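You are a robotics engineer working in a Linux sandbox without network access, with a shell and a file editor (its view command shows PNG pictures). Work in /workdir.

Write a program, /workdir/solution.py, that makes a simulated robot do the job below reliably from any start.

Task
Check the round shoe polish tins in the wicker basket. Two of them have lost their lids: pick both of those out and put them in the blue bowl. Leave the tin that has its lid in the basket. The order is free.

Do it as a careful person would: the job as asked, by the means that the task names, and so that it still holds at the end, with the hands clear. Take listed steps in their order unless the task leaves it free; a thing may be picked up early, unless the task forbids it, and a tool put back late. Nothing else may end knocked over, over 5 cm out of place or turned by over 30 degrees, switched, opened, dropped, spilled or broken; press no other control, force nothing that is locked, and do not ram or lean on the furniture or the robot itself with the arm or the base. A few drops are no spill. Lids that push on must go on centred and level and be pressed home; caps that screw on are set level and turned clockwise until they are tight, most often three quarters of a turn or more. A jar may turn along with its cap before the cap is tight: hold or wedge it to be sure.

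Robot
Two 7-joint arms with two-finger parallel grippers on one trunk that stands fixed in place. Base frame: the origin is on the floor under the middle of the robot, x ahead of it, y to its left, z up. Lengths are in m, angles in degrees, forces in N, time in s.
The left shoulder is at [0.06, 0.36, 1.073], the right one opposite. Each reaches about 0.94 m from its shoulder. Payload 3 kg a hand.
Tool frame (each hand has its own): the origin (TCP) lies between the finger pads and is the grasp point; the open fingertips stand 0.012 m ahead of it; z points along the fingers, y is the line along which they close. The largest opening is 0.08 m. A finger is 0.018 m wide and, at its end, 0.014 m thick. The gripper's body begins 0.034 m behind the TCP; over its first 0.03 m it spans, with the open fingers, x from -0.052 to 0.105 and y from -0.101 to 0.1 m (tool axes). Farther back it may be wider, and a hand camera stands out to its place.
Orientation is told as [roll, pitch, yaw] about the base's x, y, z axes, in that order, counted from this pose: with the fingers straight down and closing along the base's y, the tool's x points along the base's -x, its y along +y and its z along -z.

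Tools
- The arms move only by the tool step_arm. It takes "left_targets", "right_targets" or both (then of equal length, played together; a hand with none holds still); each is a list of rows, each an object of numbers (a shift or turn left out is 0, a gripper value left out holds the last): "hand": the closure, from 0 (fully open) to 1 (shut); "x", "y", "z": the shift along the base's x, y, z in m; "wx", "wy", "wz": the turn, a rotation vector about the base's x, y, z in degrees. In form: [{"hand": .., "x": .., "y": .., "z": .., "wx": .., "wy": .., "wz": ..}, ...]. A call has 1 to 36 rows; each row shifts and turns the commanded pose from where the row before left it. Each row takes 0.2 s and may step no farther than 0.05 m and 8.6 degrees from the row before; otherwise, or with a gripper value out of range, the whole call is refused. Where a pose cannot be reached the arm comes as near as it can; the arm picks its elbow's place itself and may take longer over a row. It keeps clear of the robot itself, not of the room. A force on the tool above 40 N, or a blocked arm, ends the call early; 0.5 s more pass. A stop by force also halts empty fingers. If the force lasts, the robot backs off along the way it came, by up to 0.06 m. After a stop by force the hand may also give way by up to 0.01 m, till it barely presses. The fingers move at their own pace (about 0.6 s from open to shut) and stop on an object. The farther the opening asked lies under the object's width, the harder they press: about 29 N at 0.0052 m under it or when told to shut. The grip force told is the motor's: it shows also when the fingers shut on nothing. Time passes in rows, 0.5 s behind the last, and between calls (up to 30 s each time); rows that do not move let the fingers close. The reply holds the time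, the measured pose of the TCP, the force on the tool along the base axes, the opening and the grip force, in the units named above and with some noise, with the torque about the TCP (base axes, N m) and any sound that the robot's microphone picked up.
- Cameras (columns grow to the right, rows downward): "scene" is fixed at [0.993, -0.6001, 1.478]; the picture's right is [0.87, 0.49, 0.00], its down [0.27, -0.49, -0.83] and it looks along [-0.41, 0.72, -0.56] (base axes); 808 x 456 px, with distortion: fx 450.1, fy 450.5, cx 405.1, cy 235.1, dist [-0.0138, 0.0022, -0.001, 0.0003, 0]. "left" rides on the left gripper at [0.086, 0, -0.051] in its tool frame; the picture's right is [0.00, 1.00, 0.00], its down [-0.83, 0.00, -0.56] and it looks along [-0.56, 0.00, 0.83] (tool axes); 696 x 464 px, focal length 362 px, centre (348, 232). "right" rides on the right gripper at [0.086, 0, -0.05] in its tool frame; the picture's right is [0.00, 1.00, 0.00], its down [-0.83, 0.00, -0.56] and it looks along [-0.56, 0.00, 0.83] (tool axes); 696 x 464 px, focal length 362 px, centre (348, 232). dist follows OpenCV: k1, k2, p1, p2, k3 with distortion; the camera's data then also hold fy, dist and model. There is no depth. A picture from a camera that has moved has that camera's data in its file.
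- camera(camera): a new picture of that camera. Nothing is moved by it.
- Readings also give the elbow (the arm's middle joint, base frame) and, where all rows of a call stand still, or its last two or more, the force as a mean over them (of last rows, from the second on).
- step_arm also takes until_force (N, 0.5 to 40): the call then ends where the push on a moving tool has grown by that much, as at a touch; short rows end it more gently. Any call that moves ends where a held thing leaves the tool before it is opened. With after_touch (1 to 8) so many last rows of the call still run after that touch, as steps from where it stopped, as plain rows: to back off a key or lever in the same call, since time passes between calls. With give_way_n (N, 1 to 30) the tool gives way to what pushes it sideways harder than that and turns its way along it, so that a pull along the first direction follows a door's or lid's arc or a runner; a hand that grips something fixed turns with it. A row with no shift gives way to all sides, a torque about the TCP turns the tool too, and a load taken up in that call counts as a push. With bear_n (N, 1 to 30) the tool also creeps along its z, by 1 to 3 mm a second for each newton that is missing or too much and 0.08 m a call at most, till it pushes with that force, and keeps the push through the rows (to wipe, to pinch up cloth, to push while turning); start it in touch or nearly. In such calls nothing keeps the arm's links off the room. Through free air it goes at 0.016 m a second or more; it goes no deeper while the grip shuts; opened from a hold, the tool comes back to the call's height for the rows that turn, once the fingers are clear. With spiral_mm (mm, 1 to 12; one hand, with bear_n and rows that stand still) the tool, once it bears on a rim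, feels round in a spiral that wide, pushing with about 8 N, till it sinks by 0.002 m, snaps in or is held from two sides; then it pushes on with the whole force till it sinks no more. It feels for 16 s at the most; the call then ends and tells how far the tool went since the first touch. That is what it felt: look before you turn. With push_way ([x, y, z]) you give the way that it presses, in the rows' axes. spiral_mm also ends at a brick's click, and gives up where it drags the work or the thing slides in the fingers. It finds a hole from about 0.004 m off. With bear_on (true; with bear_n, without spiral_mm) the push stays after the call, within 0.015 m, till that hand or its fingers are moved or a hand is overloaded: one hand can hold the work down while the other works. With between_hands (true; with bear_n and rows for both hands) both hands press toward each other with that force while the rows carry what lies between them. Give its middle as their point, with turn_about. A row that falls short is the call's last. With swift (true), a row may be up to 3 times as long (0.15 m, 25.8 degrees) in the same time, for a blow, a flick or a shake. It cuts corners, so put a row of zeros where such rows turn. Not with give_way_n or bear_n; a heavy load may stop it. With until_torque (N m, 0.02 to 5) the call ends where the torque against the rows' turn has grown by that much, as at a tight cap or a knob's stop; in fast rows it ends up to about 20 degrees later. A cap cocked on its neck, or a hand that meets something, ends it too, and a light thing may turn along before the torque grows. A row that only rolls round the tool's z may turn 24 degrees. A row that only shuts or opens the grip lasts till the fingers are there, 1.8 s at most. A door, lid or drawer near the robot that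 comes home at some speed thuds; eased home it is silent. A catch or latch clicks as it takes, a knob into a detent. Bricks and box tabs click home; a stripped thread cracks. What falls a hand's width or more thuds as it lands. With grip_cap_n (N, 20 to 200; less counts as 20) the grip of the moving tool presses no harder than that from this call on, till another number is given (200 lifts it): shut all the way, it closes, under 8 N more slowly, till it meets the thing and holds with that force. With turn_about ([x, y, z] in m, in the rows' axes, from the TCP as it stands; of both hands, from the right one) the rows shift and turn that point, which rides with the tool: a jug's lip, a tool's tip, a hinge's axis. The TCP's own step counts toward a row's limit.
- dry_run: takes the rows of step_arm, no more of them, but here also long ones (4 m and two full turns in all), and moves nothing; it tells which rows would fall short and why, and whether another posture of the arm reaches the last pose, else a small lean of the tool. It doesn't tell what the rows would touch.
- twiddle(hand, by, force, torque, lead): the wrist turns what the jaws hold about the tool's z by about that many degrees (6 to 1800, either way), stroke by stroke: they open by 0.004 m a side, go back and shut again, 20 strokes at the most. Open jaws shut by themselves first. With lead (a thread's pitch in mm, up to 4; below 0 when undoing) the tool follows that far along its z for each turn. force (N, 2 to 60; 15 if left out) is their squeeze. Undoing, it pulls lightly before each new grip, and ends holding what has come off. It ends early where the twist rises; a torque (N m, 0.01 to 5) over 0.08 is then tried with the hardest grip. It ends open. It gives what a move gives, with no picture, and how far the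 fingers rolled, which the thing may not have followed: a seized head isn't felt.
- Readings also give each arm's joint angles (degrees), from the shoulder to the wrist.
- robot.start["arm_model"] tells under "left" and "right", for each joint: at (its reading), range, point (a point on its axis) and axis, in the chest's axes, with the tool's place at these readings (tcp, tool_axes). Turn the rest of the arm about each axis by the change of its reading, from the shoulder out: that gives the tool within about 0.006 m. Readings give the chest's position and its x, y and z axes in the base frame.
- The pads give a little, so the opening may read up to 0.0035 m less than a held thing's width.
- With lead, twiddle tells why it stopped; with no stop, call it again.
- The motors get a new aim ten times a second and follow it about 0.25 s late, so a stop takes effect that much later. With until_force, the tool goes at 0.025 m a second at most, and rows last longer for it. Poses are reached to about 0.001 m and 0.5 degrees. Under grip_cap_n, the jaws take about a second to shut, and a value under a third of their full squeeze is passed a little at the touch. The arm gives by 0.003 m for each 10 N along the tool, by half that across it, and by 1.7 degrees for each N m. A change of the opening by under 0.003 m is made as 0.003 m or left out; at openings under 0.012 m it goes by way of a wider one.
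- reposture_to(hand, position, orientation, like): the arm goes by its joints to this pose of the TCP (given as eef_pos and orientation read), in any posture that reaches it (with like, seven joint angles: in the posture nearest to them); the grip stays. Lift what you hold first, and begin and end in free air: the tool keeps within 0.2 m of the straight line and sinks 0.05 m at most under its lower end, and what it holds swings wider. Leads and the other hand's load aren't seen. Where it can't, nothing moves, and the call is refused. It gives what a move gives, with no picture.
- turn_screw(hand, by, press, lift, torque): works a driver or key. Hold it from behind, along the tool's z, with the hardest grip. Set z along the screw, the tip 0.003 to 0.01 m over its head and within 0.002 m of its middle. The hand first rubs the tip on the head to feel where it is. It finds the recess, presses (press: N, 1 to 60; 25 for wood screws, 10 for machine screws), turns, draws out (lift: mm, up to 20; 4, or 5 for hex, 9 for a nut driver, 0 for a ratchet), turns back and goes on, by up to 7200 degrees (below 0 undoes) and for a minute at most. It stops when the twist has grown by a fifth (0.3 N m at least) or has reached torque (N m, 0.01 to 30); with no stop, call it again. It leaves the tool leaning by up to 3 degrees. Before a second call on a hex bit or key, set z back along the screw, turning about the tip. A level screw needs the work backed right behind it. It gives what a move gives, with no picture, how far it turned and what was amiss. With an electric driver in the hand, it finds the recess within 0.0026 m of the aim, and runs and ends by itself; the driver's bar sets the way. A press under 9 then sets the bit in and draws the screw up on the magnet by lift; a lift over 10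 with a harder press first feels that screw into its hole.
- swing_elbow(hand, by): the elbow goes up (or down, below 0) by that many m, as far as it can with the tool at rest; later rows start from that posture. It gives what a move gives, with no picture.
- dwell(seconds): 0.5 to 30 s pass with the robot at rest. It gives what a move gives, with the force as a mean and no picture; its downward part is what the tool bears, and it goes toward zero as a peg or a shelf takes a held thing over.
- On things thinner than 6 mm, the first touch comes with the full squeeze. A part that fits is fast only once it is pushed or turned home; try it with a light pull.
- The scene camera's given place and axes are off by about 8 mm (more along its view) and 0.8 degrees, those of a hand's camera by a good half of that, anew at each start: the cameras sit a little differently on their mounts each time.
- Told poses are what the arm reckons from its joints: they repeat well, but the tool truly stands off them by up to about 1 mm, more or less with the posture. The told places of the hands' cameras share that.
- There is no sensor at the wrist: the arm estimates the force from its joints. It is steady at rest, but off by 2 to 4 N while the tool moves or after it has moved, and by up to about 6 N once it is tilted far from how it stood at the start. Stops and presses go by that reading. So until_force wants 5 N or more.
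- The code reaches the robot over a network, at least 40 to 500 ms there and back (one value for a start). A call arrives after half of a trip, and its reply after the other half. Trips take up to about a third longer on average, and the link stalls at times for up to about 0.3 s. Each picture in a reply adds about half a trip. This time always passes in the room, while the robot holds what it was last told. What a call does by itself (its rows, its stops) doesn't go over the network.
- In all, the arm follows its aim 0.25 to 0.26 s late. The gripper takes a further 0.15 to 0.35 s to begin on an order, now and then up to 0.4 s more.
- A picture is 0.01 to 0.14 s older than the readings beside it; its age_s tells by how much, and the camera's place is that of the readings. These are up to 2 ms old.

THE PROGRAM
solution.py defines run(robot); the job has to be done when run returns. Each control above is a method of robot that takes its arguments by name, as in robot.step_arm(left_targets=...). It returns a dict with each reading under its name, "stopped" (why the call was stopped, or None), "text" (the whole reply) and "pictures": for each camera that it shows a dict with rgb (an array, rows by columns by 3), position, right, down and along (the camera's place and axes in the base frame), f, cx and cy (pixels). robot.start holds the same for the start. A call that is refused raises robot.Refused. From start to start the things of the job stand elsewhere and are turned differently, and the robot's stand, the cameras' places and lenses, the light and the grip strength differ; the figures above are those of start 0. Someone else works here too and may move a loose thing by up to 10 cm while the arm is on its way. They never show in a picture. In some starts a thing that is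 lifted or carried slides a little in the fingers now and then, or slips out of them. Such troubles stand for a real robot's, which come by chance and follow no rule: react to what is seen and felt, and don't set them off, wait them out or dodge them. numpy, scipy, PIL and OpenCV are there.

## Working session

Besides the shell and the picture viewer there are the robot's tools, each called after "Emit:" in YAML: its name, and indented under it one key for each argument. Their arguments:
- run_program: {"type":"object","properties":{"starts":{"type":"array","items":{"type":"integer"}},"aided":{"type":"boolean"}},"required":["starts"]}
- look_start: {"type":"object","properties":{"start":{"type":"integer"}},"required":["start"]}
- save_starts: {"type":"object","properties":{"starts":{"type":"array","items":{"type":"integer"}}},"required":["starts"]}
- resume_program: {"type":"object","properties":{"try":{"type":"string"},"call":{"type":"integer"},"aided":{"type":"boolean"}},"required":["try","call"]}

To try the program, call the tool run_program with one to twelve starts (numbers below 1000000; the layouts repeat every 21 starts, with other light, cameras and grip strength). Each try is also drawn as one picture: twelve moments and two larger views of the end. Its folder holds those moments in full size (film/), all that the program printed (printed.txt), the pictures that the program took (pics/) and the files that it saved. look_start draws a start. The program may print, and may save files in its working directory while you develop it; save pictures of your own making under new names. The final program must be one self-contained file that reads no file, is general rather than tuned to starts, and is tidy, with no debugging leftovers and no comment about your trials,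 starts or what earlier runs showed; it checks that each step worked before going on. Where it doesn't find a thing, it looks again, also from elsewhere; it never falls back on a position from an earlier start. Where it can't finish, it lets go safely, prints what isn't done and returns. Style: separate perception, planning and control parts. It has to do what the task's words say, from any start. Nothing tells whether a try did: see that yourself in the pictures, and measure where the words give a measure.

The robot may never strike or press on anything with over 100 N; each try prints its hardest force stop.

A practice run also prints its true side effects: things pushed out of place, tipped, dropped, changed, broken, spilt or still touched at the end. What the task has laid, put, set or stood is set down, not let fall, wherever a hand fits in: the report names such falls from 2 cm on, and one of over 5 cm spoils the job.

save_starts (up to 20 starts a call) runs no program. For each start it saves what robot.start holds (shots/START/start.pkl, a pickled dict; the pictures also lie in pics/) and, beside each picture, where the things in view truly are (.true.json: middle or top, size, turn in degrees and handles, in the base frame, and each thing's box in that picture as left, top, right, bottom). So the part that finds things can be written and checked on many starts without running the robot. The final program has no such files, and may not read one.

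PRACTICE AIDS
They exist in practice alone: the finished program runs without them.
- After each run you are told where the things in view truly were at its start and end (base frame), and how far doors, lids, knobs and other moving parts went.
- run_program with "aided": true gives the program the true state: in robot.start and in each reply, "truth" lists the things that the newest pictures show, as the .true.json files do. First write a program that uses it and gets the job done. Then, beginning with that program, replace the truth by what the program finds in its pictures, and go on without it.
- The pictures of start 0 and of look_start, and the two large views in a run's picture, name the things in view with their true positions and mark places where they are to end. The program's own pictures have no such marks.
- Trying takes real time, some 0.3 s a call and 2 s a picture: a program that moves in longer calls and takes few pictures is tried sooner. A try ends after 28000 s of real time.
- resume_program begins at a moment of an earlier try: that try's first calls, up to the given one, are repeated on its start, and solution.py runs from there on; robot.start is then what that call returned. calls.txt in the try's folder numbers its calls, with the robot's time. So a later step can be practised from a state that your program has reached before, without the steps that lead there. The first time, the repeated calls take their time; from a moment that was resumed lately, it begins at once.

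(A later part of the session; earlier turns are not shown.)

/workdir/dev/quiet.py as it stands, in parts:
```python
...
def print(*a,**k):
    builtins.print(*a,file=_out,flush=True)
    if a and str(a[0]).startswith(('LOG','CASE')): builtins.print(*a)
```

View /tmp/g.jpg

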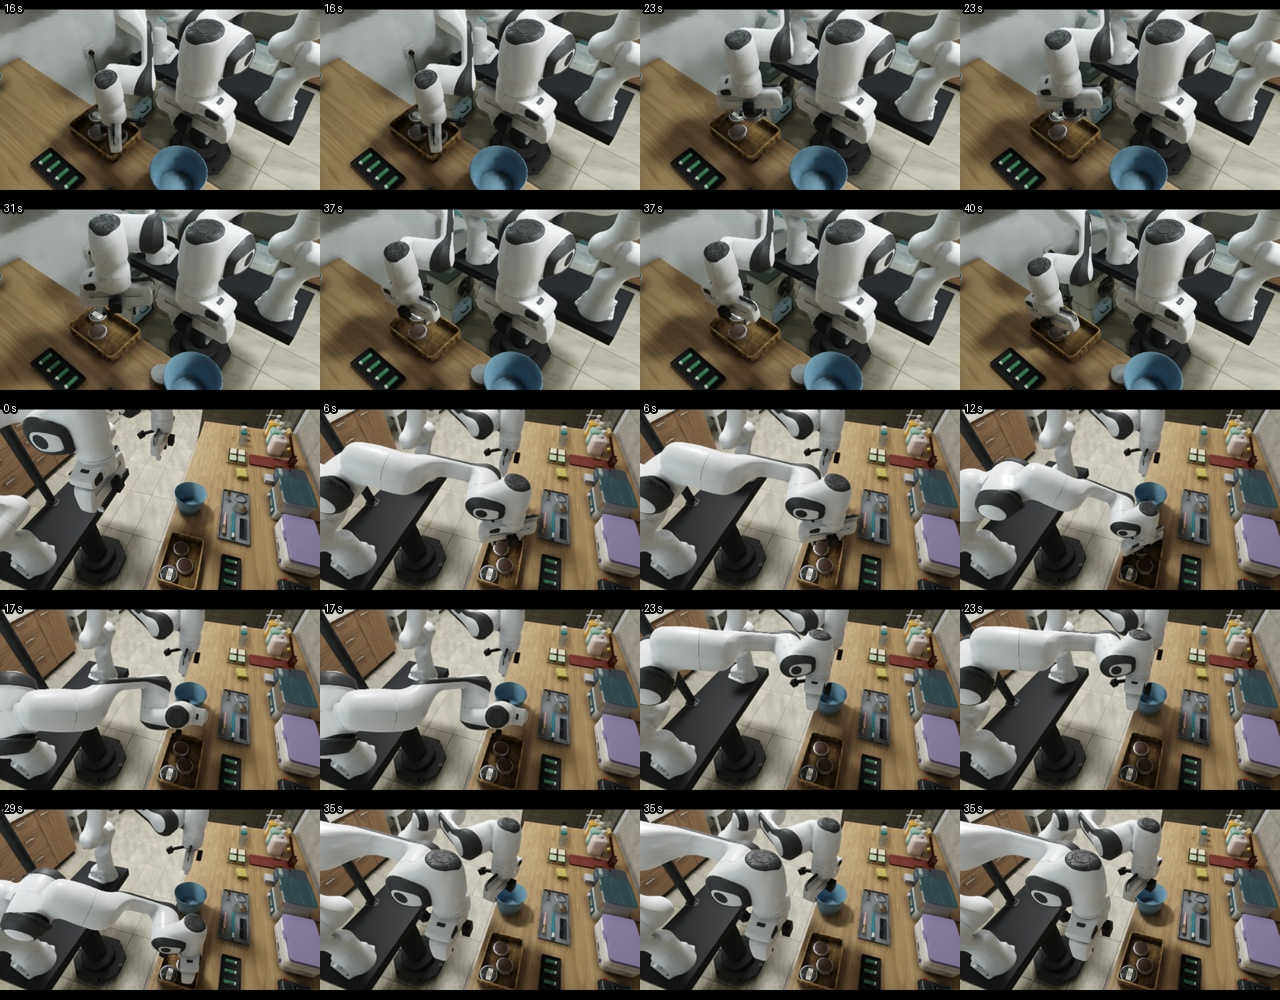

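```bash
cd /workdir; ls; ls dev runs; cat dev/base.py; cat dev/exp5.py; cat dev/quiet.py; cat dev/grid.py
```

```text
dev
mont.py
pics
runs
shots
solution.py
start0
summ.py
dev:
base.py
exp1.py
exp2.py
exp3.py
exp4.py
exp5.py
exp6.py
grid.py
quiet.py

runs:
002_start0
003_start0
004_start21
004_start42
005_start30
005_start51
005_start72
005_start9
006_start114
006_start51
006_start9
006_start93
007_start135
007_start156
007_start177
007_start30
007_start9
007_start93
008_start0
008_start156
009_start1
009_start10
009_start12
009_start2
009_start3
009_start4
009_start5
009_start6
009_start7
009_start8
import numpy as np, pickle
from scipy.spatial.transform import Rotation as Rot
R0=np.diag([-1.,1,-1])
class Bot:
    def __init__(s,robot):
        s.r=robot; s.st=dict(robot.start); s.n=0; s.log=[]
    def upd(s,rep):
        for k,v in rep.items():
            if k!='pictures': s.st[k]=v
        return rep
    def pos(s,h): return np.array(s.st[h+'_eef_pos'])
    def rot(s,h): return Rot.from_euler('xyz',s.st[h+'_orientation'],degrees=True).as_matrix()@R0
    def rows(s,h,p,R,step=0.04,ang=8,hand=None):
        d=np.array(p)-s.pos(h); w=Rot.from_matrix(R@s.rot(h).T).as_rotvec(degrees=True)
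        n=int(max(1,np.ceil(np.linalg.norm(d)/step),np.ceil(np.linalg.norm(w)/ang)))
        row=dict(zip('x y z wx wy wz'.split(),[float(v)/n for v in [*d,*w]]))
        if hand is not None: row['hand']=hand
        return [dict(row) for _ in range(n)]
    def go(s,h,p,R,step=0.04,hand=None,**k):
        rep=s.upd(s.r.step_arm(**{h+'_targets':s.rows(h,p,R,step,hand=hand)},**k))
        print(h,'go',np.round(p,4),'err',np.round(s.pos(h)-p,4),'ang',round(np.degrees(Rot.from_matrix(R@s.rot(h).T).magnitude()),2),'stop',rep['stopped'],'F',s.st[h+'_wrist_force'],'w',s.st[h+'_grip_width'],'q',s.st[h+'_joint angles'],'t',s.st['clock'],list(rep.get('pictures',{})))
        return rep
    def grip(s,h,v,**k):
        rep=s.upd(s.r.step_arm(**{h+'_targets':[{'hand':v}]},**k))
        print(h,'grip',v,s.st[h+'_grip_width'],s.st[h+'_finger_force'],s.st[h+'_wrist_force'],rep['stopped'],[l for l in rep['text'].split('\n') if 'ound' in l or 'hud' in l])
        return rep
    def shot(s,c,tag=''):
        rep=s.r.camera(camera=c); s.upd(rep)
        s.log.append(dict(cam=c,tag=tag,pic=rep['pictures'][c],truth=rep.get('truth'),st={k:v for k,v in s.st.items() if k not in('pictures','arm_model')}))
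        return rep
    def save(s): pickle.dump(s.log,open('log.pkl','wb'))
def down(yaw,lean=0,az=0):
    ax=np.array([np.sin(np.radians(az)),-np.cos(np.radians(az)),0])
    return Rot.from_rotvec(ax*lean,degrees=True).as_matrix()@Rot.from_euler('z',yaw,degrees=True).as_matrix()@R0
def where(rep,name,near):
    c=[t for t in rep['truth'] if t['name']==name]
    return min(c,key=lambda t:np.linalg.norm(np.array(t['centre'])-near)) if c else None
def rx(a): return Rot.from_euler('x',a,degrees=True).as_matrix()
TIN='brown shoe polish tin'
def tins_of(rep): return [(t['centre'],t['tilt']) for t in rep['truth'] if t['name']==TIN]
def run(robot):
    b=Bot(robot); T=robot.start['truth']
    tins=sorted({tuple(t['centre']) for t in T if t['name']==TIN},key=lambda c:-c[1])
    bowl=np.array([t['centre'] for t in T if t['name']=='drip bowl'][0])
    def go(h,p,R,**k):
        rep=b.go(h,p,R,**k)
        if rep['stopped'] and 'left the tool' in rep['stopped']:
            b.grip(h,0); rep=b.shot('scene','lost'); b.shot('left','lost'); b.shot('right','lost')
            print('LOG LOST',h,b.pos(h),tins_of(rep)); raise StopIteration
        e=np.linalg.norm(b.pos(h)-p)
        if e>0.003: print('LOG off',h,np.round(p,3),round(e,4),rep['stopped'] and rep['stopped'][:70])
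        return rep
    try:
      for k,(t,yaw) in enumerate(zip(tins,[-45,12])):
        t=np.array(t)
        go('right',[t[0]-0.05,t[1],1.05],down(0)); b.shot('right','over')
        go('right',[t[0],t[1],0.91],down(yaw)); o=where(b.shot('right','hover'),TIN,t)
        if np.linalg.norm(o['centre']-t)>0.004: print('LOG moved',o['centre'],t); return
        go('right',[t[0],t[1],t[2]+0.004],down(yaw),until_force=6)
        b.grip('right',1)
        go('right',[t[0],t[1],0.93],down(yaw)); b.shot('right','held')
        H=np.array([min(bowl[0],0.75),bowl[1]-0.19,1.015])
        RR=rx(45)@down(90); RL=rx(-45)@down(0)
        go('right',[H[0],H[1]-0.03,0.99],down(60))
        go('right',H-0.004*RR[:,2],RR); b.shot('right','offer')
        TL=H-0.033*RL[:,2]
        go('left',TL-0.08*RL[:,2],RL,hand=0.55); b.shot('left','pre')
        go('left',TL-0.025*RL[:,2],RL); b.shot('left','pre2')
        go('left',TL,RL,until_force=6); b.shot('scene','hand'); b.shot('left','at')
        b.grip('left',1); print('LOG left grip',b.st['left_grip_width'],b.st['left_wrist_force'],b.st['right_wrist_force'])
        b.grip('right',0)
        go('right',H-0.07*RR[:,2],RR); rep=b.shot('left','taken'); print('LOG taken',b.pos('left'),tins_of(rep))
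        bowl=np.array(where(b.shot('scene','b'),'drip bowl',bowl)['centre'])
        go('right',[0.65,-0.2,1.1],down(0))
        s=-0.032 if k==0 else where(b.shot('scene','b'),TIN,bowl*[1,1,0.9])['centre'][1]-bowl[1]-0.024
        if k==1: s=np.clip(first[1]-bowl[1]-0.024,-0.034,0)
        go('left',[bowl[0],bowl[1]+0.01,1.04],RL)
        go('left',[bowl[0],bowl[1]+s,1.02],down(0)); bowl=np.array(where(b.shot('left','bowl'),'drip bowl',bowl)['centre'])
        go('left',[bowl[0],bowl[1]+s,0.97],down(0)); b.shot('left','in')
        go('left',[bowl[0],bowl[1]+s,0.939],down(0),until_force=5); rep=b.shot('left','down'); print('LOG down',b.pos('left'),tins_of(rep))
        b.grip('left',0.5); rep=b.shot('left','open'); print('LOG open',tins_of(rep))
        z=b.pos('left')[2]
        go('left',[bowl[0],bowl[1]+s+0.05,z],down(0),step=0.005); 
        go('left',[bowl[0],bowl[1],1.06],down(0)); rep=b.shot('left','after'); print('LOG after',tins_of(rep),bowl)
        first=where(rep,TIN,bowl)['centre']
        go('left',[0.62,0.3,1.12],down(0))
    except StopIteration: pass
    finally:
        b.save()
import builtins
_out=open('dev_out.txt','w')
def print(*a,**k):
    builtins.print(*a,file=_out,flush=True)
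    if a and str(a[0]).startswith(('LOG','CASE')): builtins.print(*a)
import cv2,sys,numpy as np
out=sys.argv[1]; cols=int(sys.argv[2]); sc=float(sys.argv[3]); fs=sys.argv[4:]
ims=[]
for f in fs:
    i=cv2.imread(f); i=cv2.resize(i,(int(696*sc),int(464*sc)),interpolation=cv2.INTER_AREA); cv2.putText(i,'/'.join(f.split('/')[-3:]).replace('pics/','')[-26:],(4,14),0,0.45,(0,255,255),1); ims.append(i)
while len(ims)%cols: ims.append(ims[0]*0)
cv2.imwrite(out,np.vstack([np.hstack(ims[i:i+cols]) for i in range(0,len(ims),cols)]))
```

```bash
cd /workdir; cat dev/exp6.py; cat summ.py; nproc; free -g; python3 -c "import cv2, scipy, numpy; print(cv2.__version__, scipy.__version__, numpy.__version__)"
```

```text
def where(rep,name,near):
    c=[t for t in rep['truth'] if t['name']==name]
    return min(c,key=lambda t:np.linalg.norm(np.array(t['centre'])-near)) if c else None
def rx(a): return Rot.from_euler('x',a,degrees=True).as_matrix()
TIN='brown shoe polish tin'
def tins_of(rep): return [(t['centre'],t['tilt']) for t in rep['truth'] if t['name']==TIN]
def run(robot):
    b=Bot(robot); T=robot.start['truth']
    rng=np.random.default_rng(int(robot.start['pictures']['scene']['rgb'].sum()))
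    tins=sorted({tuple(t['centre']) for t in T if t['name']==TIN},key=lambda c:-c[1])
    bowl=np.array([t['centre'] for t in T if t['name']=='drip bowl'][0])
    bas=np.array(tins[0])+[0.015,-0.055,0]
    def look(h,p,z,yaw,tag,back=0.04):
        R=down(yaw); b.go(h,[*(np.array(p[:2])+back*R[:2,0]),z],R); return b.shot(h,tag)
    try:
      look('left',bowl,1.12,0,'bowl')
      look('right',bas,1.10,0,'over',0.03)
      look('right',bas,1.05,-60,'over',0.0)
      for k,(t,yaw) in enumerate(zip(tins,[-45,12])):
        t=np.array(t)
        b.go('right',[t[0],t[1],0.97],down(yaw)); b.shot('right','mid')
        b.go('right',[t[0],t[1],0.908],down(yaw)); o=where(b.shot('right','hover'),TIN,t)
        if np.linalg.norm(o['centre']-t)>0.004: print('LOG moved',o['centre'],t); b.go('right',[t[0],t[1],1.0],down(yaw)); continue
        if b.go('right',[t[0],t[1],t[2]+0.004],down(yaw),until_force=6)['stopped']: b.go('right',[t[0],t[1],1.0],down(yaw)); continue
        b.grip('right',1)
        b.go('right',[t[0],t[1],0.95],down(yaw)); b.shot('right','held')
        mode=rng.choice(['rim','rim','rim','lean']) if k==0 else rng.choice(['rim','in','lean'])
        if mode=='rim':
            p=[min(bas[0],0.76)+rng.uniform(-0.02,0.02),bas[1]+0.116+rng.choice([-1,1,1])*rng.uniform(0.005,0.028),rng.uniform(0.93,0.98)]; R=down(yaw)
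        elif mode=='in':
            p=[bas[0]-0.038+rng.uniform(0.03,0.05),bas[1]-0.078+rng.uniform(0.02,0.04),0.94]; R=down(yaw)
        else:
            b.go('right',[t[0],t[1],1.01],down(40)); p=[min(bowl[0],0.75),bowl[1]-0.17,1.015]; R=rx(45)@down(90)
        b.go('right',p,R); b.grip('right',0)
        if mode=='lean': b.go('right',[p[0],p[1]-0.05,1.08],down(40))
        rep=look('right',[min(p[0],0.76),p[1]],1.10,0,'after'); o=where(rep,TIN,p)
        print('LOG',mode,np.round(p,3),o and (o['centre'],o['tilt']))
        if o:
            q=np.array(o['centre']); q[0]=min(q[0],0.78)
            h='right' if q[1]<0.06 else 'left'
            look(h,q,1.04,rng.uniform(-110,-50),'after',0.0)
            look(h,q,1.03,rng.uniform(20,70),'after',0.0)
            if h=='left': look('left',bowl,1.12,0,'bowl')
      b.go('right',[0.6,-0.3,1.15],down(0))
      look('left',[min(bas[0],0.72),bas[1]+0.15],1.12,-20,'after')
    finally:
        b.save()
import pickle,json,glob,sys,numpy as np
for s in sorted(int(x.split('/')[-1]) for x in glob.glob('shots/*')):
    d=pickle.load(open(f'shots/{s}/start.pkl','rb'))
    T={}
    seen={}
    for c in ['scene','left','right']:
        for t in json.load(open(f'shots/{s}/pics/000_{c}.true.json'))['things']:
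            k=(t['name'],tuple(t['centre']))
            T[k]=t; seen.setdefault(k,'')
            if 'box' in t: seen[k]+=c[0]
    print(s,'L',d['left_eef_pos'],d['left_orientation'],'R',d['right_eef_pos'],d['right_orientation'],'chest',d['chest position'],'cam',d['pictures']['scene']['position'],d['pictures']['scene']['f'],d['pictures']['left']['f'],d['pictures']['right']['f'])
    for k,t in sorted(T.items()): print('    ',t['name'],t['centre'],t['size'],t['yaw'],t['tilt'],t['foot_top_z'],seen[k])
2
               total        used        free      shared  buff/cache   available
Mem:               3           0           3           0           0           3
Swap:              0           0           0
4.12.0 1.16.1 2.3.5
```

```bash
cd /workdir; python3 - <<'E'
import pickle,cv2,numpy as np
L=pickle.load(open('runs/009_start2/log.pkl','rb'))
print([(i,e['cam'],e['tag']) for i,e in enumerate(L)])
print(L[1]['pic'].keys(), {k:v for k,v in L[1]['pic'].items() if k!='rgb'})
print(L[1]['st'].keys())
print(L[1]['truth'])
d=pickle.load(open('shots/2/start.pkl','rb'))
print(d.keys()); print(d['arm_model']); print(d['text'][:3000])
ims=[cv2.resize(e['pic']['rgb'][...,::-1],(464,309),interpolation=cv2.INTER_AREA) for e in L[:12]]
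while len(ims)<12: ims.append(ims[0]*0)
cv2.imwrite('/tmp/m.png',np.vstack([np.hstack(ims[i:i+3]) for i in range(0,12,3)]))
E
```

```text
[(0, 'left', 'bowl'), (1, 'right', 'over'), (2, 'right', 'over'), (3, 'right', 'mid'), (4, 'right', 'hover'), (5, 'right', 'held'), (6, 'right', 'after'), (7, 'right', 'after'), (8, 'right', 'after'), (9, 'right', 'mid'), (10, 'right', 'hover'), (11, 'right', 'held'), (12, 'right', 'after'), (13, 'right', 'after'), (14, 'right', 'after'), (15, 'left', 'after')]
dict_keys(['position', 'right', 'down', 'along', 'f', 'cx', 'cy', 'age_s', 'rgb']) {'position': array([ 0.5872, -0.1007,  1.1509]), 'right': array([ 8.e-04,  1.e+00, -1.e-04]), 'down': array([ 8.279e-01, -6.000e-04,  5.609e-01]), 'along': array([ 5.609e-01, -6.000e-04, -8.279e-01]), 'f': 361.6, 'cx': 348.0, 'cy': 232.0, 'age_s': 0.036}
dict_keys(['stopped', 'text', 'clock', 'left_eef_pos', 'left_orientation', 'left_wrist_force', 'left_torque', 'left_grip_width', 'left_finger_force', 'left_joint angles', 'left_elbow', 'right_eef_pos', 'right_orientation', 'right_wrist_force', 'right_torque', 'right_grip_width', 'right_finger_force', 'right_joint angles', 'right_elbow', 'chest position', 'chest axes', 'truth', "left joints allow a turn about the tool's z of", 'taken', "right joints allow a turn about the tool's z of"])
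[{'name': 'brown shoe polish tin', 'centre': [0.688, -0.045, 0.875], 'size': [0.072, 0.072, 0.02], 'yaw': -90.0, 'tilt': 0, 'foot_top_z': [0.865, 0.885]}, {'name': 'drip bowl', 'centre': [0.703, 0.18, 0.915], 'size': [0.17, 0.17, 0.111], 'yaw': -90.0, 'tilt': 0, 'foot_top_z': [0.86, 0.971]}, {'name': 'brown shoe polish tin', 'centre': [0.721, -0.12, 0.875], 'size': [0.072, 0.072, 0.02], 'yaw': -90.0, 'tilt': 0, 'foot_top_z': [0.865, 0.885]}, {'name': 'black shoe polish tin lid', 'centre': [0.665, -0.178, 0.883], 'size': [0.072, 0.072, 0.008], 'yaw': -90.0, 'tilt': 0, 'foot_top_z': [0.879, 0.888]}, {'name': 'welcome basket', 'centre': [0.703, -0.1, 0.882], 'size': [0.24, 0.16, 0.045], 'yaw': -90.0, 'tilt': 0, 'foot_top_z': [0.86, 0.905]}, {'name': 'black shoe polish tin', 'centre': [0.665, -0.178, 0.875], 'size': [0.072, 0.072, 0.02], 'yaw': -90.0, 'tilt': 0, 'foot_top_z': [0.865, 0.885]}, {'name': 'make-up brush', 'centre': [0.87, 0.17, 0.872], 'size': [0.019, 0.019, 0.15], 'yaw': -2.0, 'tilt': 89, 'foot_top_z': [0.859, 0.885]}, {'name': 'rechargeable cell', 'centre': [0.913, -0.085, 0.871], 'size': [0.014, 0.014, 0.05], 'yaw': -90.0, 'tilt': 90, 'foot_top_z': [0.862, 0.88]}, {'name': 'rechargeable cell', 'centre': [0.913, -0.132, 0.871], 'size': [0.014, 0.014, 0.05], 'yaw': -90.0, 'tilt': 90, 'foot_top_z': [0.862, 0.88]}, {'name': 'battery tray', 'centre': [0.913, -0.11, 0.866], 'size': [0.2, 0.085, 0.012], 'yaw': -90.0, 'tilt': 0, 'foot_top_z': [0.86, 0.872]}, {'name': 'rechargeable cell', 'centre': [0.913, -0.038, 0.871], 'size': [0.014, 0.014, 0.05], 'yaw': -90.0, 'tilt': 90, 'foot_top_z': [0.862, 0.88]}, {'name': 'rechargeable cell', 'centre': [0.913, -0.179, 0.871], 'size': [0.014, 0.014, 0.05], 'yaw': -90.0, 'tilt': 90, 'foot_top_z': [0.862, 0.88]}, {'name': 'toothbrush',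 'centre': [0.913, 0.17, 0.873], 'size': [0.17, 0.013, 0.018], 'yaw': -90.0, 'tilt': 0, 'foot_top_z': [0.864, 0.882]}, {'name': 'cleaning tray', 'centre': [0.918, 0.25, 0.867], 'size': [0.36, 0.15, 0.014], 'yaw': -90.0, 'tilt': 0, 'foot_top_z': [0.86, 0.874]}, {'name': 'tap aerator', 'centre': [0.878, 0.35, 0.872], 'size': [0.024, 0.024, 0.016], 'yaw': -90.0, 'tilt': 0, 'foot_top_z': [0.864, 0.88]}, {'name': 'shower rose', 'centre': [0.943, 0.295, 0.872], 'size': [0.068, 0.068, 0.016], 'yaw': -90.0, 'tilt': 0, 'foot_top_z': [0.864, 0.88]}]
dict_keys(['stopped', 'text', 'clock', 'left_eef_pos', 'left_orientation', 'left_wrist_force', 'left_torque', 'left_grip_width', 'left_finger_force', 'left_joint angles', 'left_elbow', 'right_eef_pos', 'right_orientation', 'right_wrist_force', 'right_torque', 'right_grip_width', 'right_finger_force', 'right_joint angles', 'right_elbow', 'chest position', 'chest axes', 'pictures', 'arm_model'])
{'left': {'at': [11.6, -9.57, 6.7, 111.37, 1.14, 78.22, 17.98], 'range': [[-164.0, 164.0], [-99.0, 99.0], [-164.0, 164.0], [6.0, 174.0], [-164.0, 164.0], [-33.0, 179.0], [-209.0, 119.0]], 'point': [[0.06, 0.36, 0.0], [0.06, 0.36, 0.0], [0.0085, 0.3706, 0.3116], [0.0857, 0.3449, 0.3252], [0.4588, 0.2221, 0.327], [0.4588, 0.2221, 0.327], [0.5424, 0.195, 0.2199]], 'axis': [[0.0, 0.0, -1.0], [0.201, 0.9796, 0.0], [0.1629, -0.0334, -0.9861], [0.3124, 0.9497, 0.0194], [-0.9309, 0.302, 0.2056], [0.3086, 0.9512, -0.0001], [0.0014, -0.0004, 1.0]], 'slides': [False, False, False, False, False, False, False], 'tcp': [0.5422, 0.195, 0.1199], 'tool_axes': [[-1.0, -0.0002, 0.0014], [-0.0002, 1.0, 0.0004], [-0.0014, 0.0004, -1.0]]}, 'right': {'at': [14.8, -14.64, 8.28, 106.22, 2.1, 88.3, 22.8], 'range': [[-164.0, 164.0], [-99.0, 99.0], [-164.0, 164.0], [6.0, 174.0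], [-164.0, 164.0], [-33.0, 179.0], [-209.0, 119.0]], 'point': [[0.06, -0.36, 0.0], [0.06, -0.36, 0.0], [-0.0172, -0.3804, 0.3057], [0.0561, -0.3487, 0.3264], [0.4112, -0.1966, 0.3972], [0.4112, -0.1966, 0.3972], [0.4923, -0.1625, 0.2902]], 'axis': [[0.0, 0.0, 1.0], [-0.2555, 0.9668, 0.0], [-0.2444, -0.0646, 0.9675], [-0.3875, 0.9212, -0.0364], [0.9218, 0.3866, -0.0301], [-0.3867, 0.9222, 0.0002], [-0.0004, 0.0, -1.0]], 'slides': [False, False, False, False, False, False, False], 'tcp': [0.4922, -0.1625, 0.1902], 'tool_axes': [[-1.0, 0.0009, 0.0004], [0.0009, 1.0, 0.0], [-0.0004, 0.0, -1.0]]}}
clock: 0.0
left_eef_pos: [0.5423, 0.1948, 1.1928]
left_orientation: [0.0, 0.1, 0.0]
left_wrist_force: [0.0, 0.0, 0.0]
left_torque: [0.0, 0.0, 0.0]
left_grip_width: 0.08
left_finger_force: 0.0
left_joint angles: [11.6, -9.6, 6.7, 111.4, 1.1, 78.2, 18.0]
left_elbow: [0.086, 0.3452, 1.398]
right_eef_pos: [0.4922, -0.1625, 1.2631]
right_orientation: [0.0, 0.0, -0.1]
right_wrist_force: [0.0, 0.0, 0.0]
right_torque: [0.0, 0.0, 0.0]
right_grip_width: 0.08
right_finger_force: 0.1
right_joint angles: [14.8, -14.6, 8.3, 106.2, 2.1, 88.3, 22.8]
right_elbow: [0.0563, -0.349, 1.399]
chest position: [0.0001, 0.0001, 1.073]
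chest axes: [[1.0, -0.0002, 0.0], [0.0002, 1.0, 0.0], [0.0, 0.0, 1.0]]
```

View /tmp/m.png

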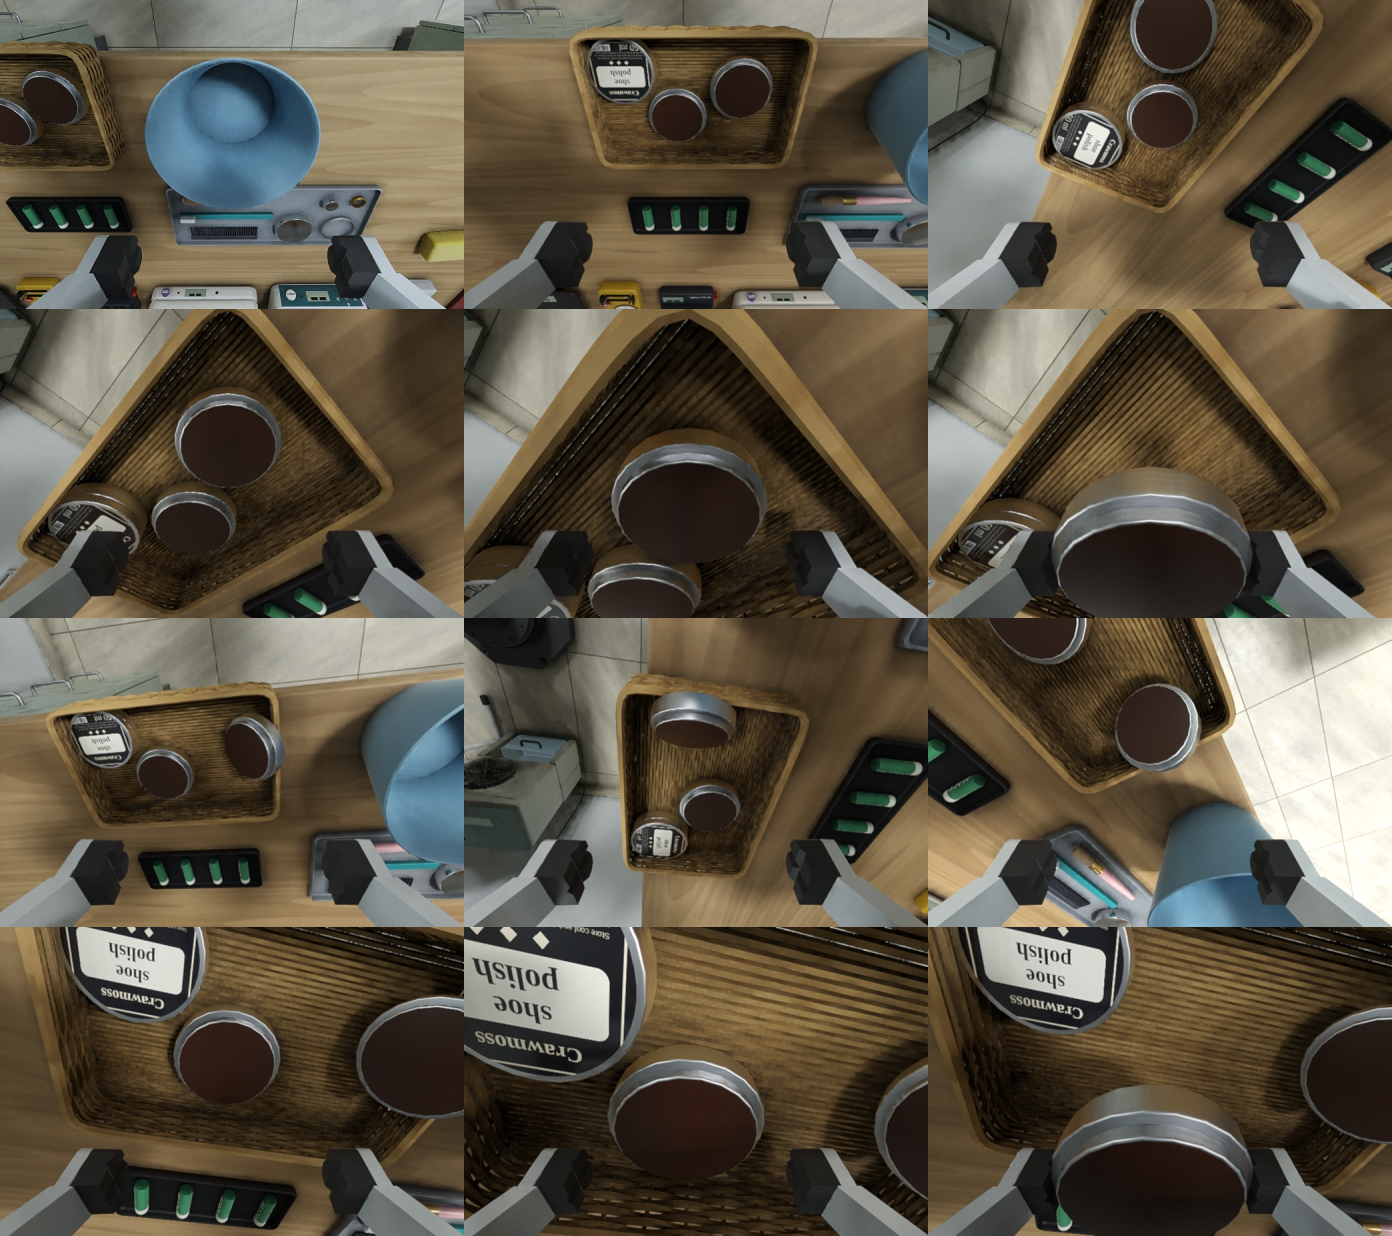

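View /workdir/start0/pics/000_scene.png

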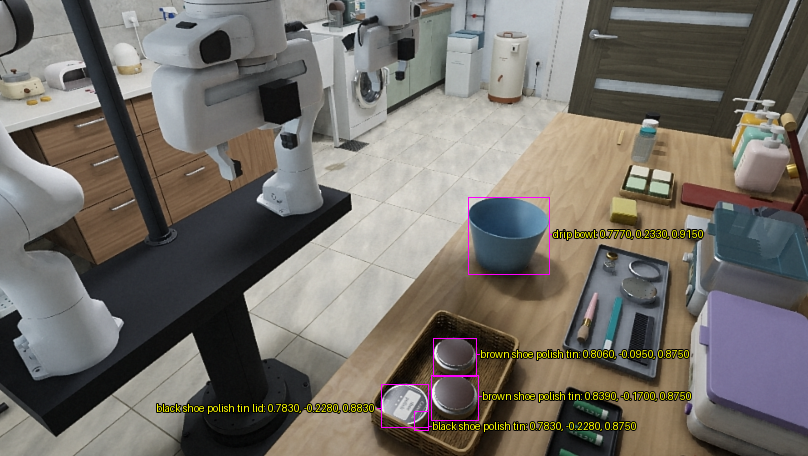

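```bash
cd /workdir; cat > dev/data.py <<'E'
import pickle,glob,numpy as np,cv2
def logs(pat='runs/*/log.pkl'):
    for f in sorted(glob.glob(pat)):
        yield f.split('/')[1],pickle.load(open(f,'rb'))
def mont(ims,out,cols=3,w=464):
    ims=[cv2.resize(i,(w,int(w*i.shape[0]/i.shape[1])),interpolation=cv2.INTER_AREA) for i in ims]
    h=max(i.shape[0] for i in ims); ims=[np.pad(i,((0,h-i.shape[0]),(0,0),(0,0))) for i in ims]
    while len(ims)%cols: ims.append(ims[0]*0)
    cv2.imwrite(out,np.vstack([np.hstack(ims[i:i+cols]) for i in range(0,len(ims),cols)])[...,::-1])
E
python3 - <<'E'
import sys; sys.path.insert(0,'dev')
from data import *
ims=[]
for n,L in logs('runs/009*/log.pkl'):
    for i,e in enumerate(L):
        if e['tag']=='after':
            T=[t for t in e['truth'] if t['name'].startswith('brown')]
            if any(t['tilt']>100 for t in T):
                print(n,i,[(t['centre'],t['tilt']) for t in T]); ims.append(e['pic']['rgb'])
mont(ims[:12],'/tmp/m.png',3,520)
e=L[3]['st']; print({k:v for k,v in e.items() if 'allow' in k or 'right_' in k or k=='taken'})
E
```

```text
009_start12 6 [([0.729, -0.122, 0.875], 180), ([0.781, -0.171, 0.875], 0)]
009_start12 7 [([0.729, -0.122, 0.875], 180), ([0.781, -0.171, 0.875], 0)]
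009_start12 8 [([0.729, -0.122, 0.875], 180), ([0.781, -0.171, 0.875], 0)]
009_start12 11 [([0.729, -0.122, 0.875], 180), ([0.781, -0.171, 0.875], 0)]
009_start6 12 [([0.715, -0.063, 0.895], 39), ([0.712, 0.061, 0.87], 180)]
009_start6 13 [([0.715, -0.063, 0.895], 39), ([0.712, 0.061, 0.87], 180)]
009_start6 14 [([0.715, -0.063, 0.895], 39), ([0.712, 0.061, 0.87], 180)]
009_start6 15 [([0.715, -0.063, 0.895], 39), ([0.712, 0.061, 0.87], 180)]
009_start7 12 [([0.642, -0.065, 0.897], 63), ([0.691, -0.215, 0.875], 180)]
009_start7 13 [([0.642, -0.065, 0.897], 63), ([0.691, -0.215, 0.875], 180)]
009_start7 14 [([0.642, -0.065, 0.897], 63), ([0.691, -0.215, 0.875], 180)]
009_start7 15 [([0.642, -0.065, 0.897], 63), ([0.691, -0.215, 0.875], 180)]
009_start8 8 [([0.713, -0.077, 0.875], 0), ([0.692, 0.197, 0.87], 180)]
009_start8 9 [([0.713, -0.077, 0.875], 0), ([0.692, 0.197, 0.87], 180)]
009_start8 10 [([0.713, -0.077, 0.875], 0), ([0.692, 0.197, 0.87], 180)]
009_start8 12 [([0.713, -0.077, 0.875], 0), ([0.692, 0.197, 0.87], 180)]
{'right_eef_pos': [0.6779, -0.0945, 0.9698], 'right_orientation': [0.0, 0.2, -45.2], 'right_wrist_force': [2.9, -0.4, -1.5], 'right_torque': [0.22, -0.1, -0.03], 'right_grip_width': 0.0801, 'right_finger_force': 0.1, 'right_joint angles': [19.7, 27.2, 4.1, 95.8, -2.0, 57.1, 69.6], 'right_elbow': [0.263, -0.281, 1.3161], "left joints allow a turn about the tool's z of": [220.0, -110.0], 'taken': '', "right joints allow a turn about the tool's z of": [50.0, -300.0]}
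```

View /tmp/m.png

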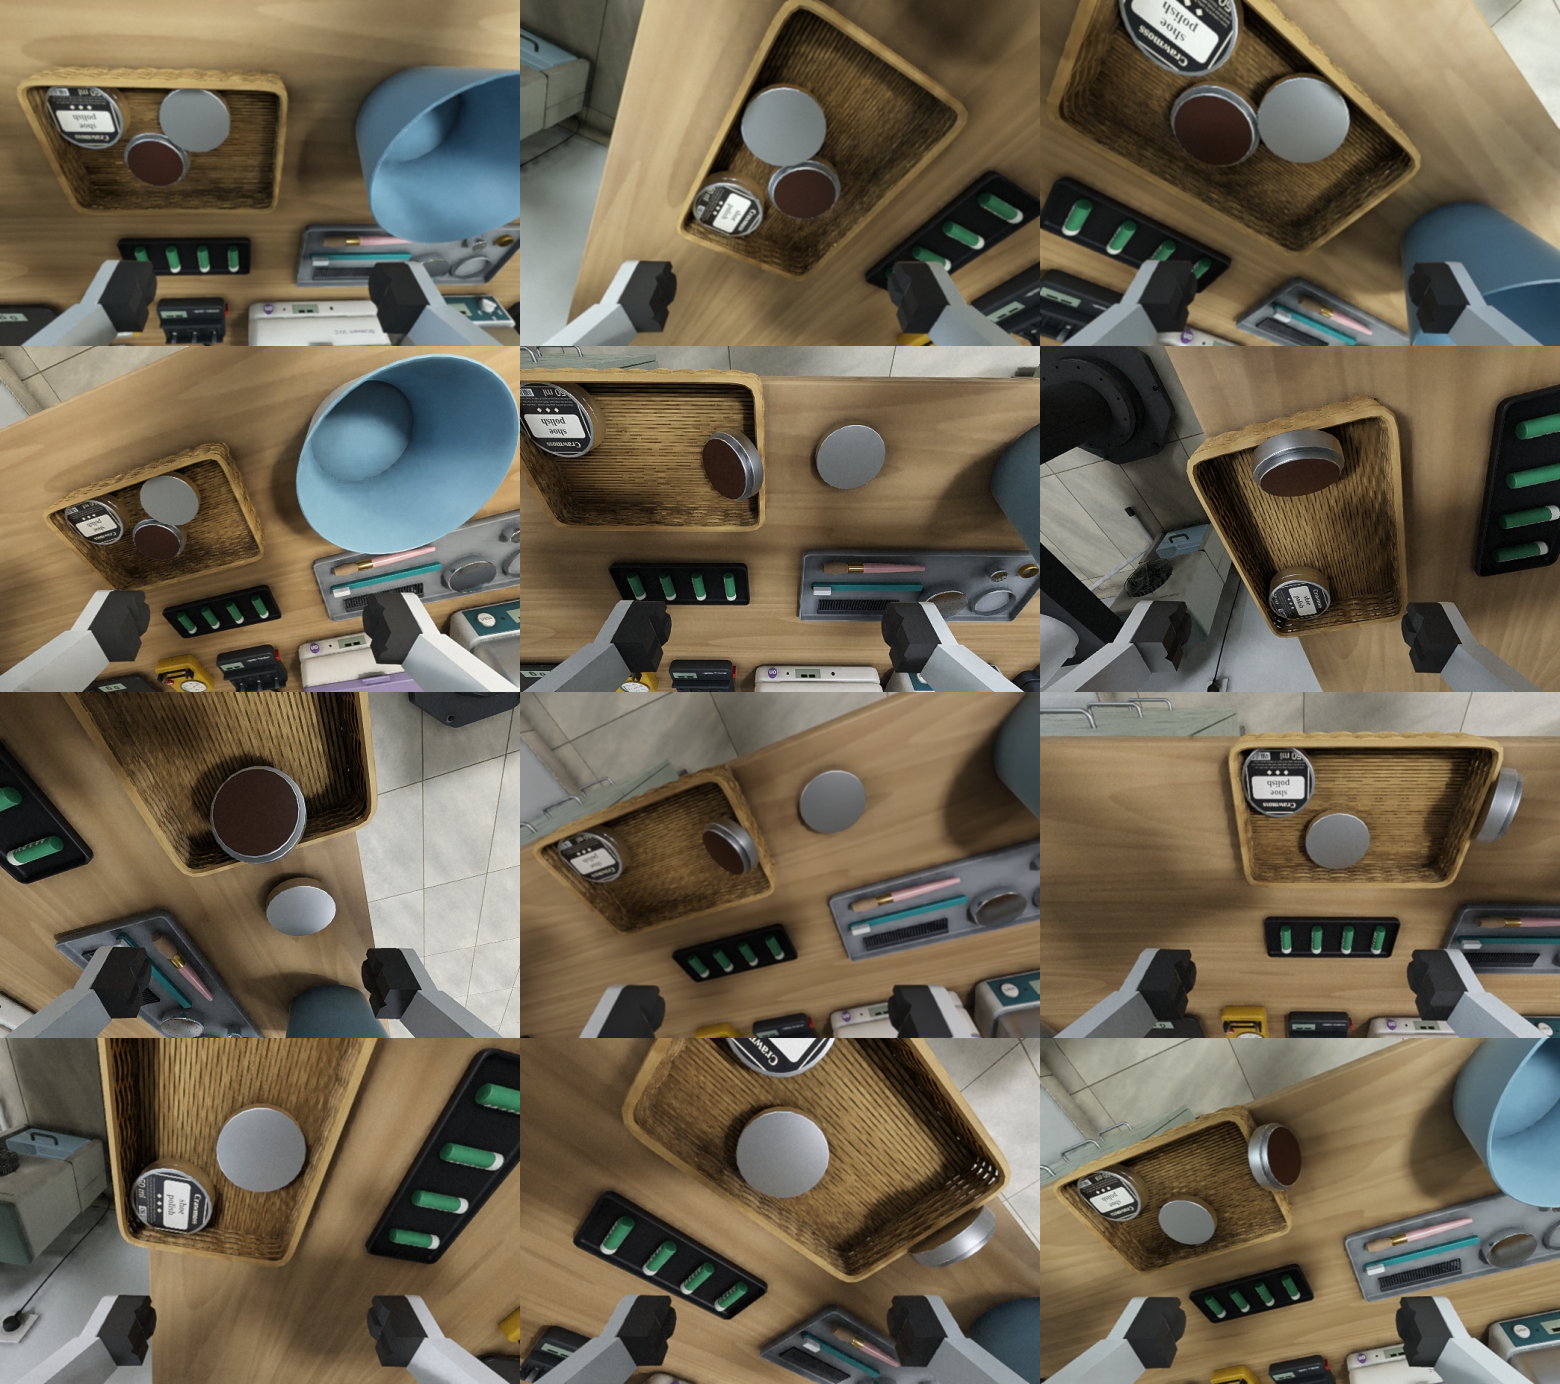

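```bash
cd /workdir; python3 - <<'E'
import sys; sys.path.insert(0,'dev')
from data import *
ims=[]
for s in [0,3,7,11]:
    d=pickle.load(open(f'shots/{s}/start.pkl','rb'))
    for h in ['right']:
        im=d['pictures'][h]['rgb'][320:464,60:220]
        im=(255*(im/255.)**0.7).astype(np.uint8)
        im=cv2.resize(im,None,fx=4,fy=4,interpolation=cv2.INTER_CUBIC)
        for u in range(60,220,20): cv2.putText(im,str(u),((u-60)*4,12),0,0.4,(255,0,0),1); cv2.line(im,((u-60)*4+2,14),((u-60)*4+2,22),(255,0,0))
        for v in range(340,464,20): cv2.putText(im,str(v),(10,(v-320)*4+6),0,0.4,(255,0,0),1); cv2.line(im,(0,(v-320)*4+2),(8,(v-320)*4+2),(255,0,0))
        ims.append(im)
mont(ims,'/tmp/m.png',2,640)
from scipy.spatial.transform import Rotation as Rot
for s in range(0,20,3):
    d=pickle.load(open(f'shots/{s}/start.pkl','rb'))
    for h in ['left','right']:
        p=d['pictures'][h]; R=Rot.from_euler('xyz',d[h+'_orientation'],degrees=True).as_matrix()@np.diag([-1,1,-1.])
        print(s,h,np.round(R.T@(p['position']-d[h+'_eef_pos']),4),np.round(R.T@p['along'],4),p['f'],p['cx'],p['cy'],p['rgb'].shape,d[h+'_grip_width'])
E
```

```text
0 left [ 0.087  -0.0008 -0.0505] [-5.627e-01  2.000e-04  8.267e-01] 361.6 348.0 232.0 (464, 696, 3) 0.08
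0 right [ 0.0857  0.0003 -0.0517] [-0.5627  0.0011  0.8267] 361.6 348.0 232.0 (464, 696, 3) 0.08
3 left [ 0.0876 -0.0002 -0.0504] [-5.632e-01 -4.000e-04  8.264e-01] 361.6 348.0 232.0 (464, 696, 3) 0.08
3 right [ 0.0873  0.     -0.0503] [-0.5632 -0.0009  0.8263] 361.6 348.0 232.0 (464, 696, 3) 0.08
6 left [ 0.0853 -0.0002 -0.0503] [-5.624e-01 -2.000e-04  8.268e-01] 361.6 348.0 232.0 (464, 696, 3) 0.0799
6 right [ 0.0865  0.0001 -0.0516] [-5.617e-01 -1.000e-04  8.273e-01] 361.6 348.0 232.0 (464, 696, 3) 0.0799
9 left [ 0.0871 -0.0003 -0.0502] [-5.633e-01  3.000e-04  8.263e-01] 361.6 348.0 232.0 (464, 696, 3) 0.0801
9 right [ 0.0857 -0.0004 -0.0517] [-5.630e-01  7.000e-04  8.264e-01] 361.6 348.0 232.0 (464, 696, 3) 0.0801
12 left [ 0.0853 -0.0004 -0.0503] [-5.618e-01 -2.000e-04  8.272e-01] 361.6 348.0 232.0 (464, 696, 3) 0.08
12 right [ 0.0866  0.0004 -0.0518] [-5.613e-01 -7.000e-04  8.276e-01] 361.6 348.0 232.0 (464, 696, 3) 0.08
15 left [ 0.0849  0.0006 -0.0504] [-0.5623 -0.      0.8269] 361.6 348.0 232.0 (464, 696, 3) 0.08
15 right [ 0.0865  0.0001 -0.0515] [-5.633e-01  8.000e-04  8.262e-01] 361.6 348.0 232.0 (464, 696, 3) 0.08
18 left [ 0.0867  0.0011 -0.0505] [-5.628e-01 -8.000e-04  8.267e-01] 361.6 348.0 232.0 (464, 696, 3) 0.08
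18 right [ 0.0862 -0.0003 -0.0515] [-5.625e-01  4.000e-04  8.268e-01] 361.6 348.0 232.0 (464, 696, 3) 0.08
```

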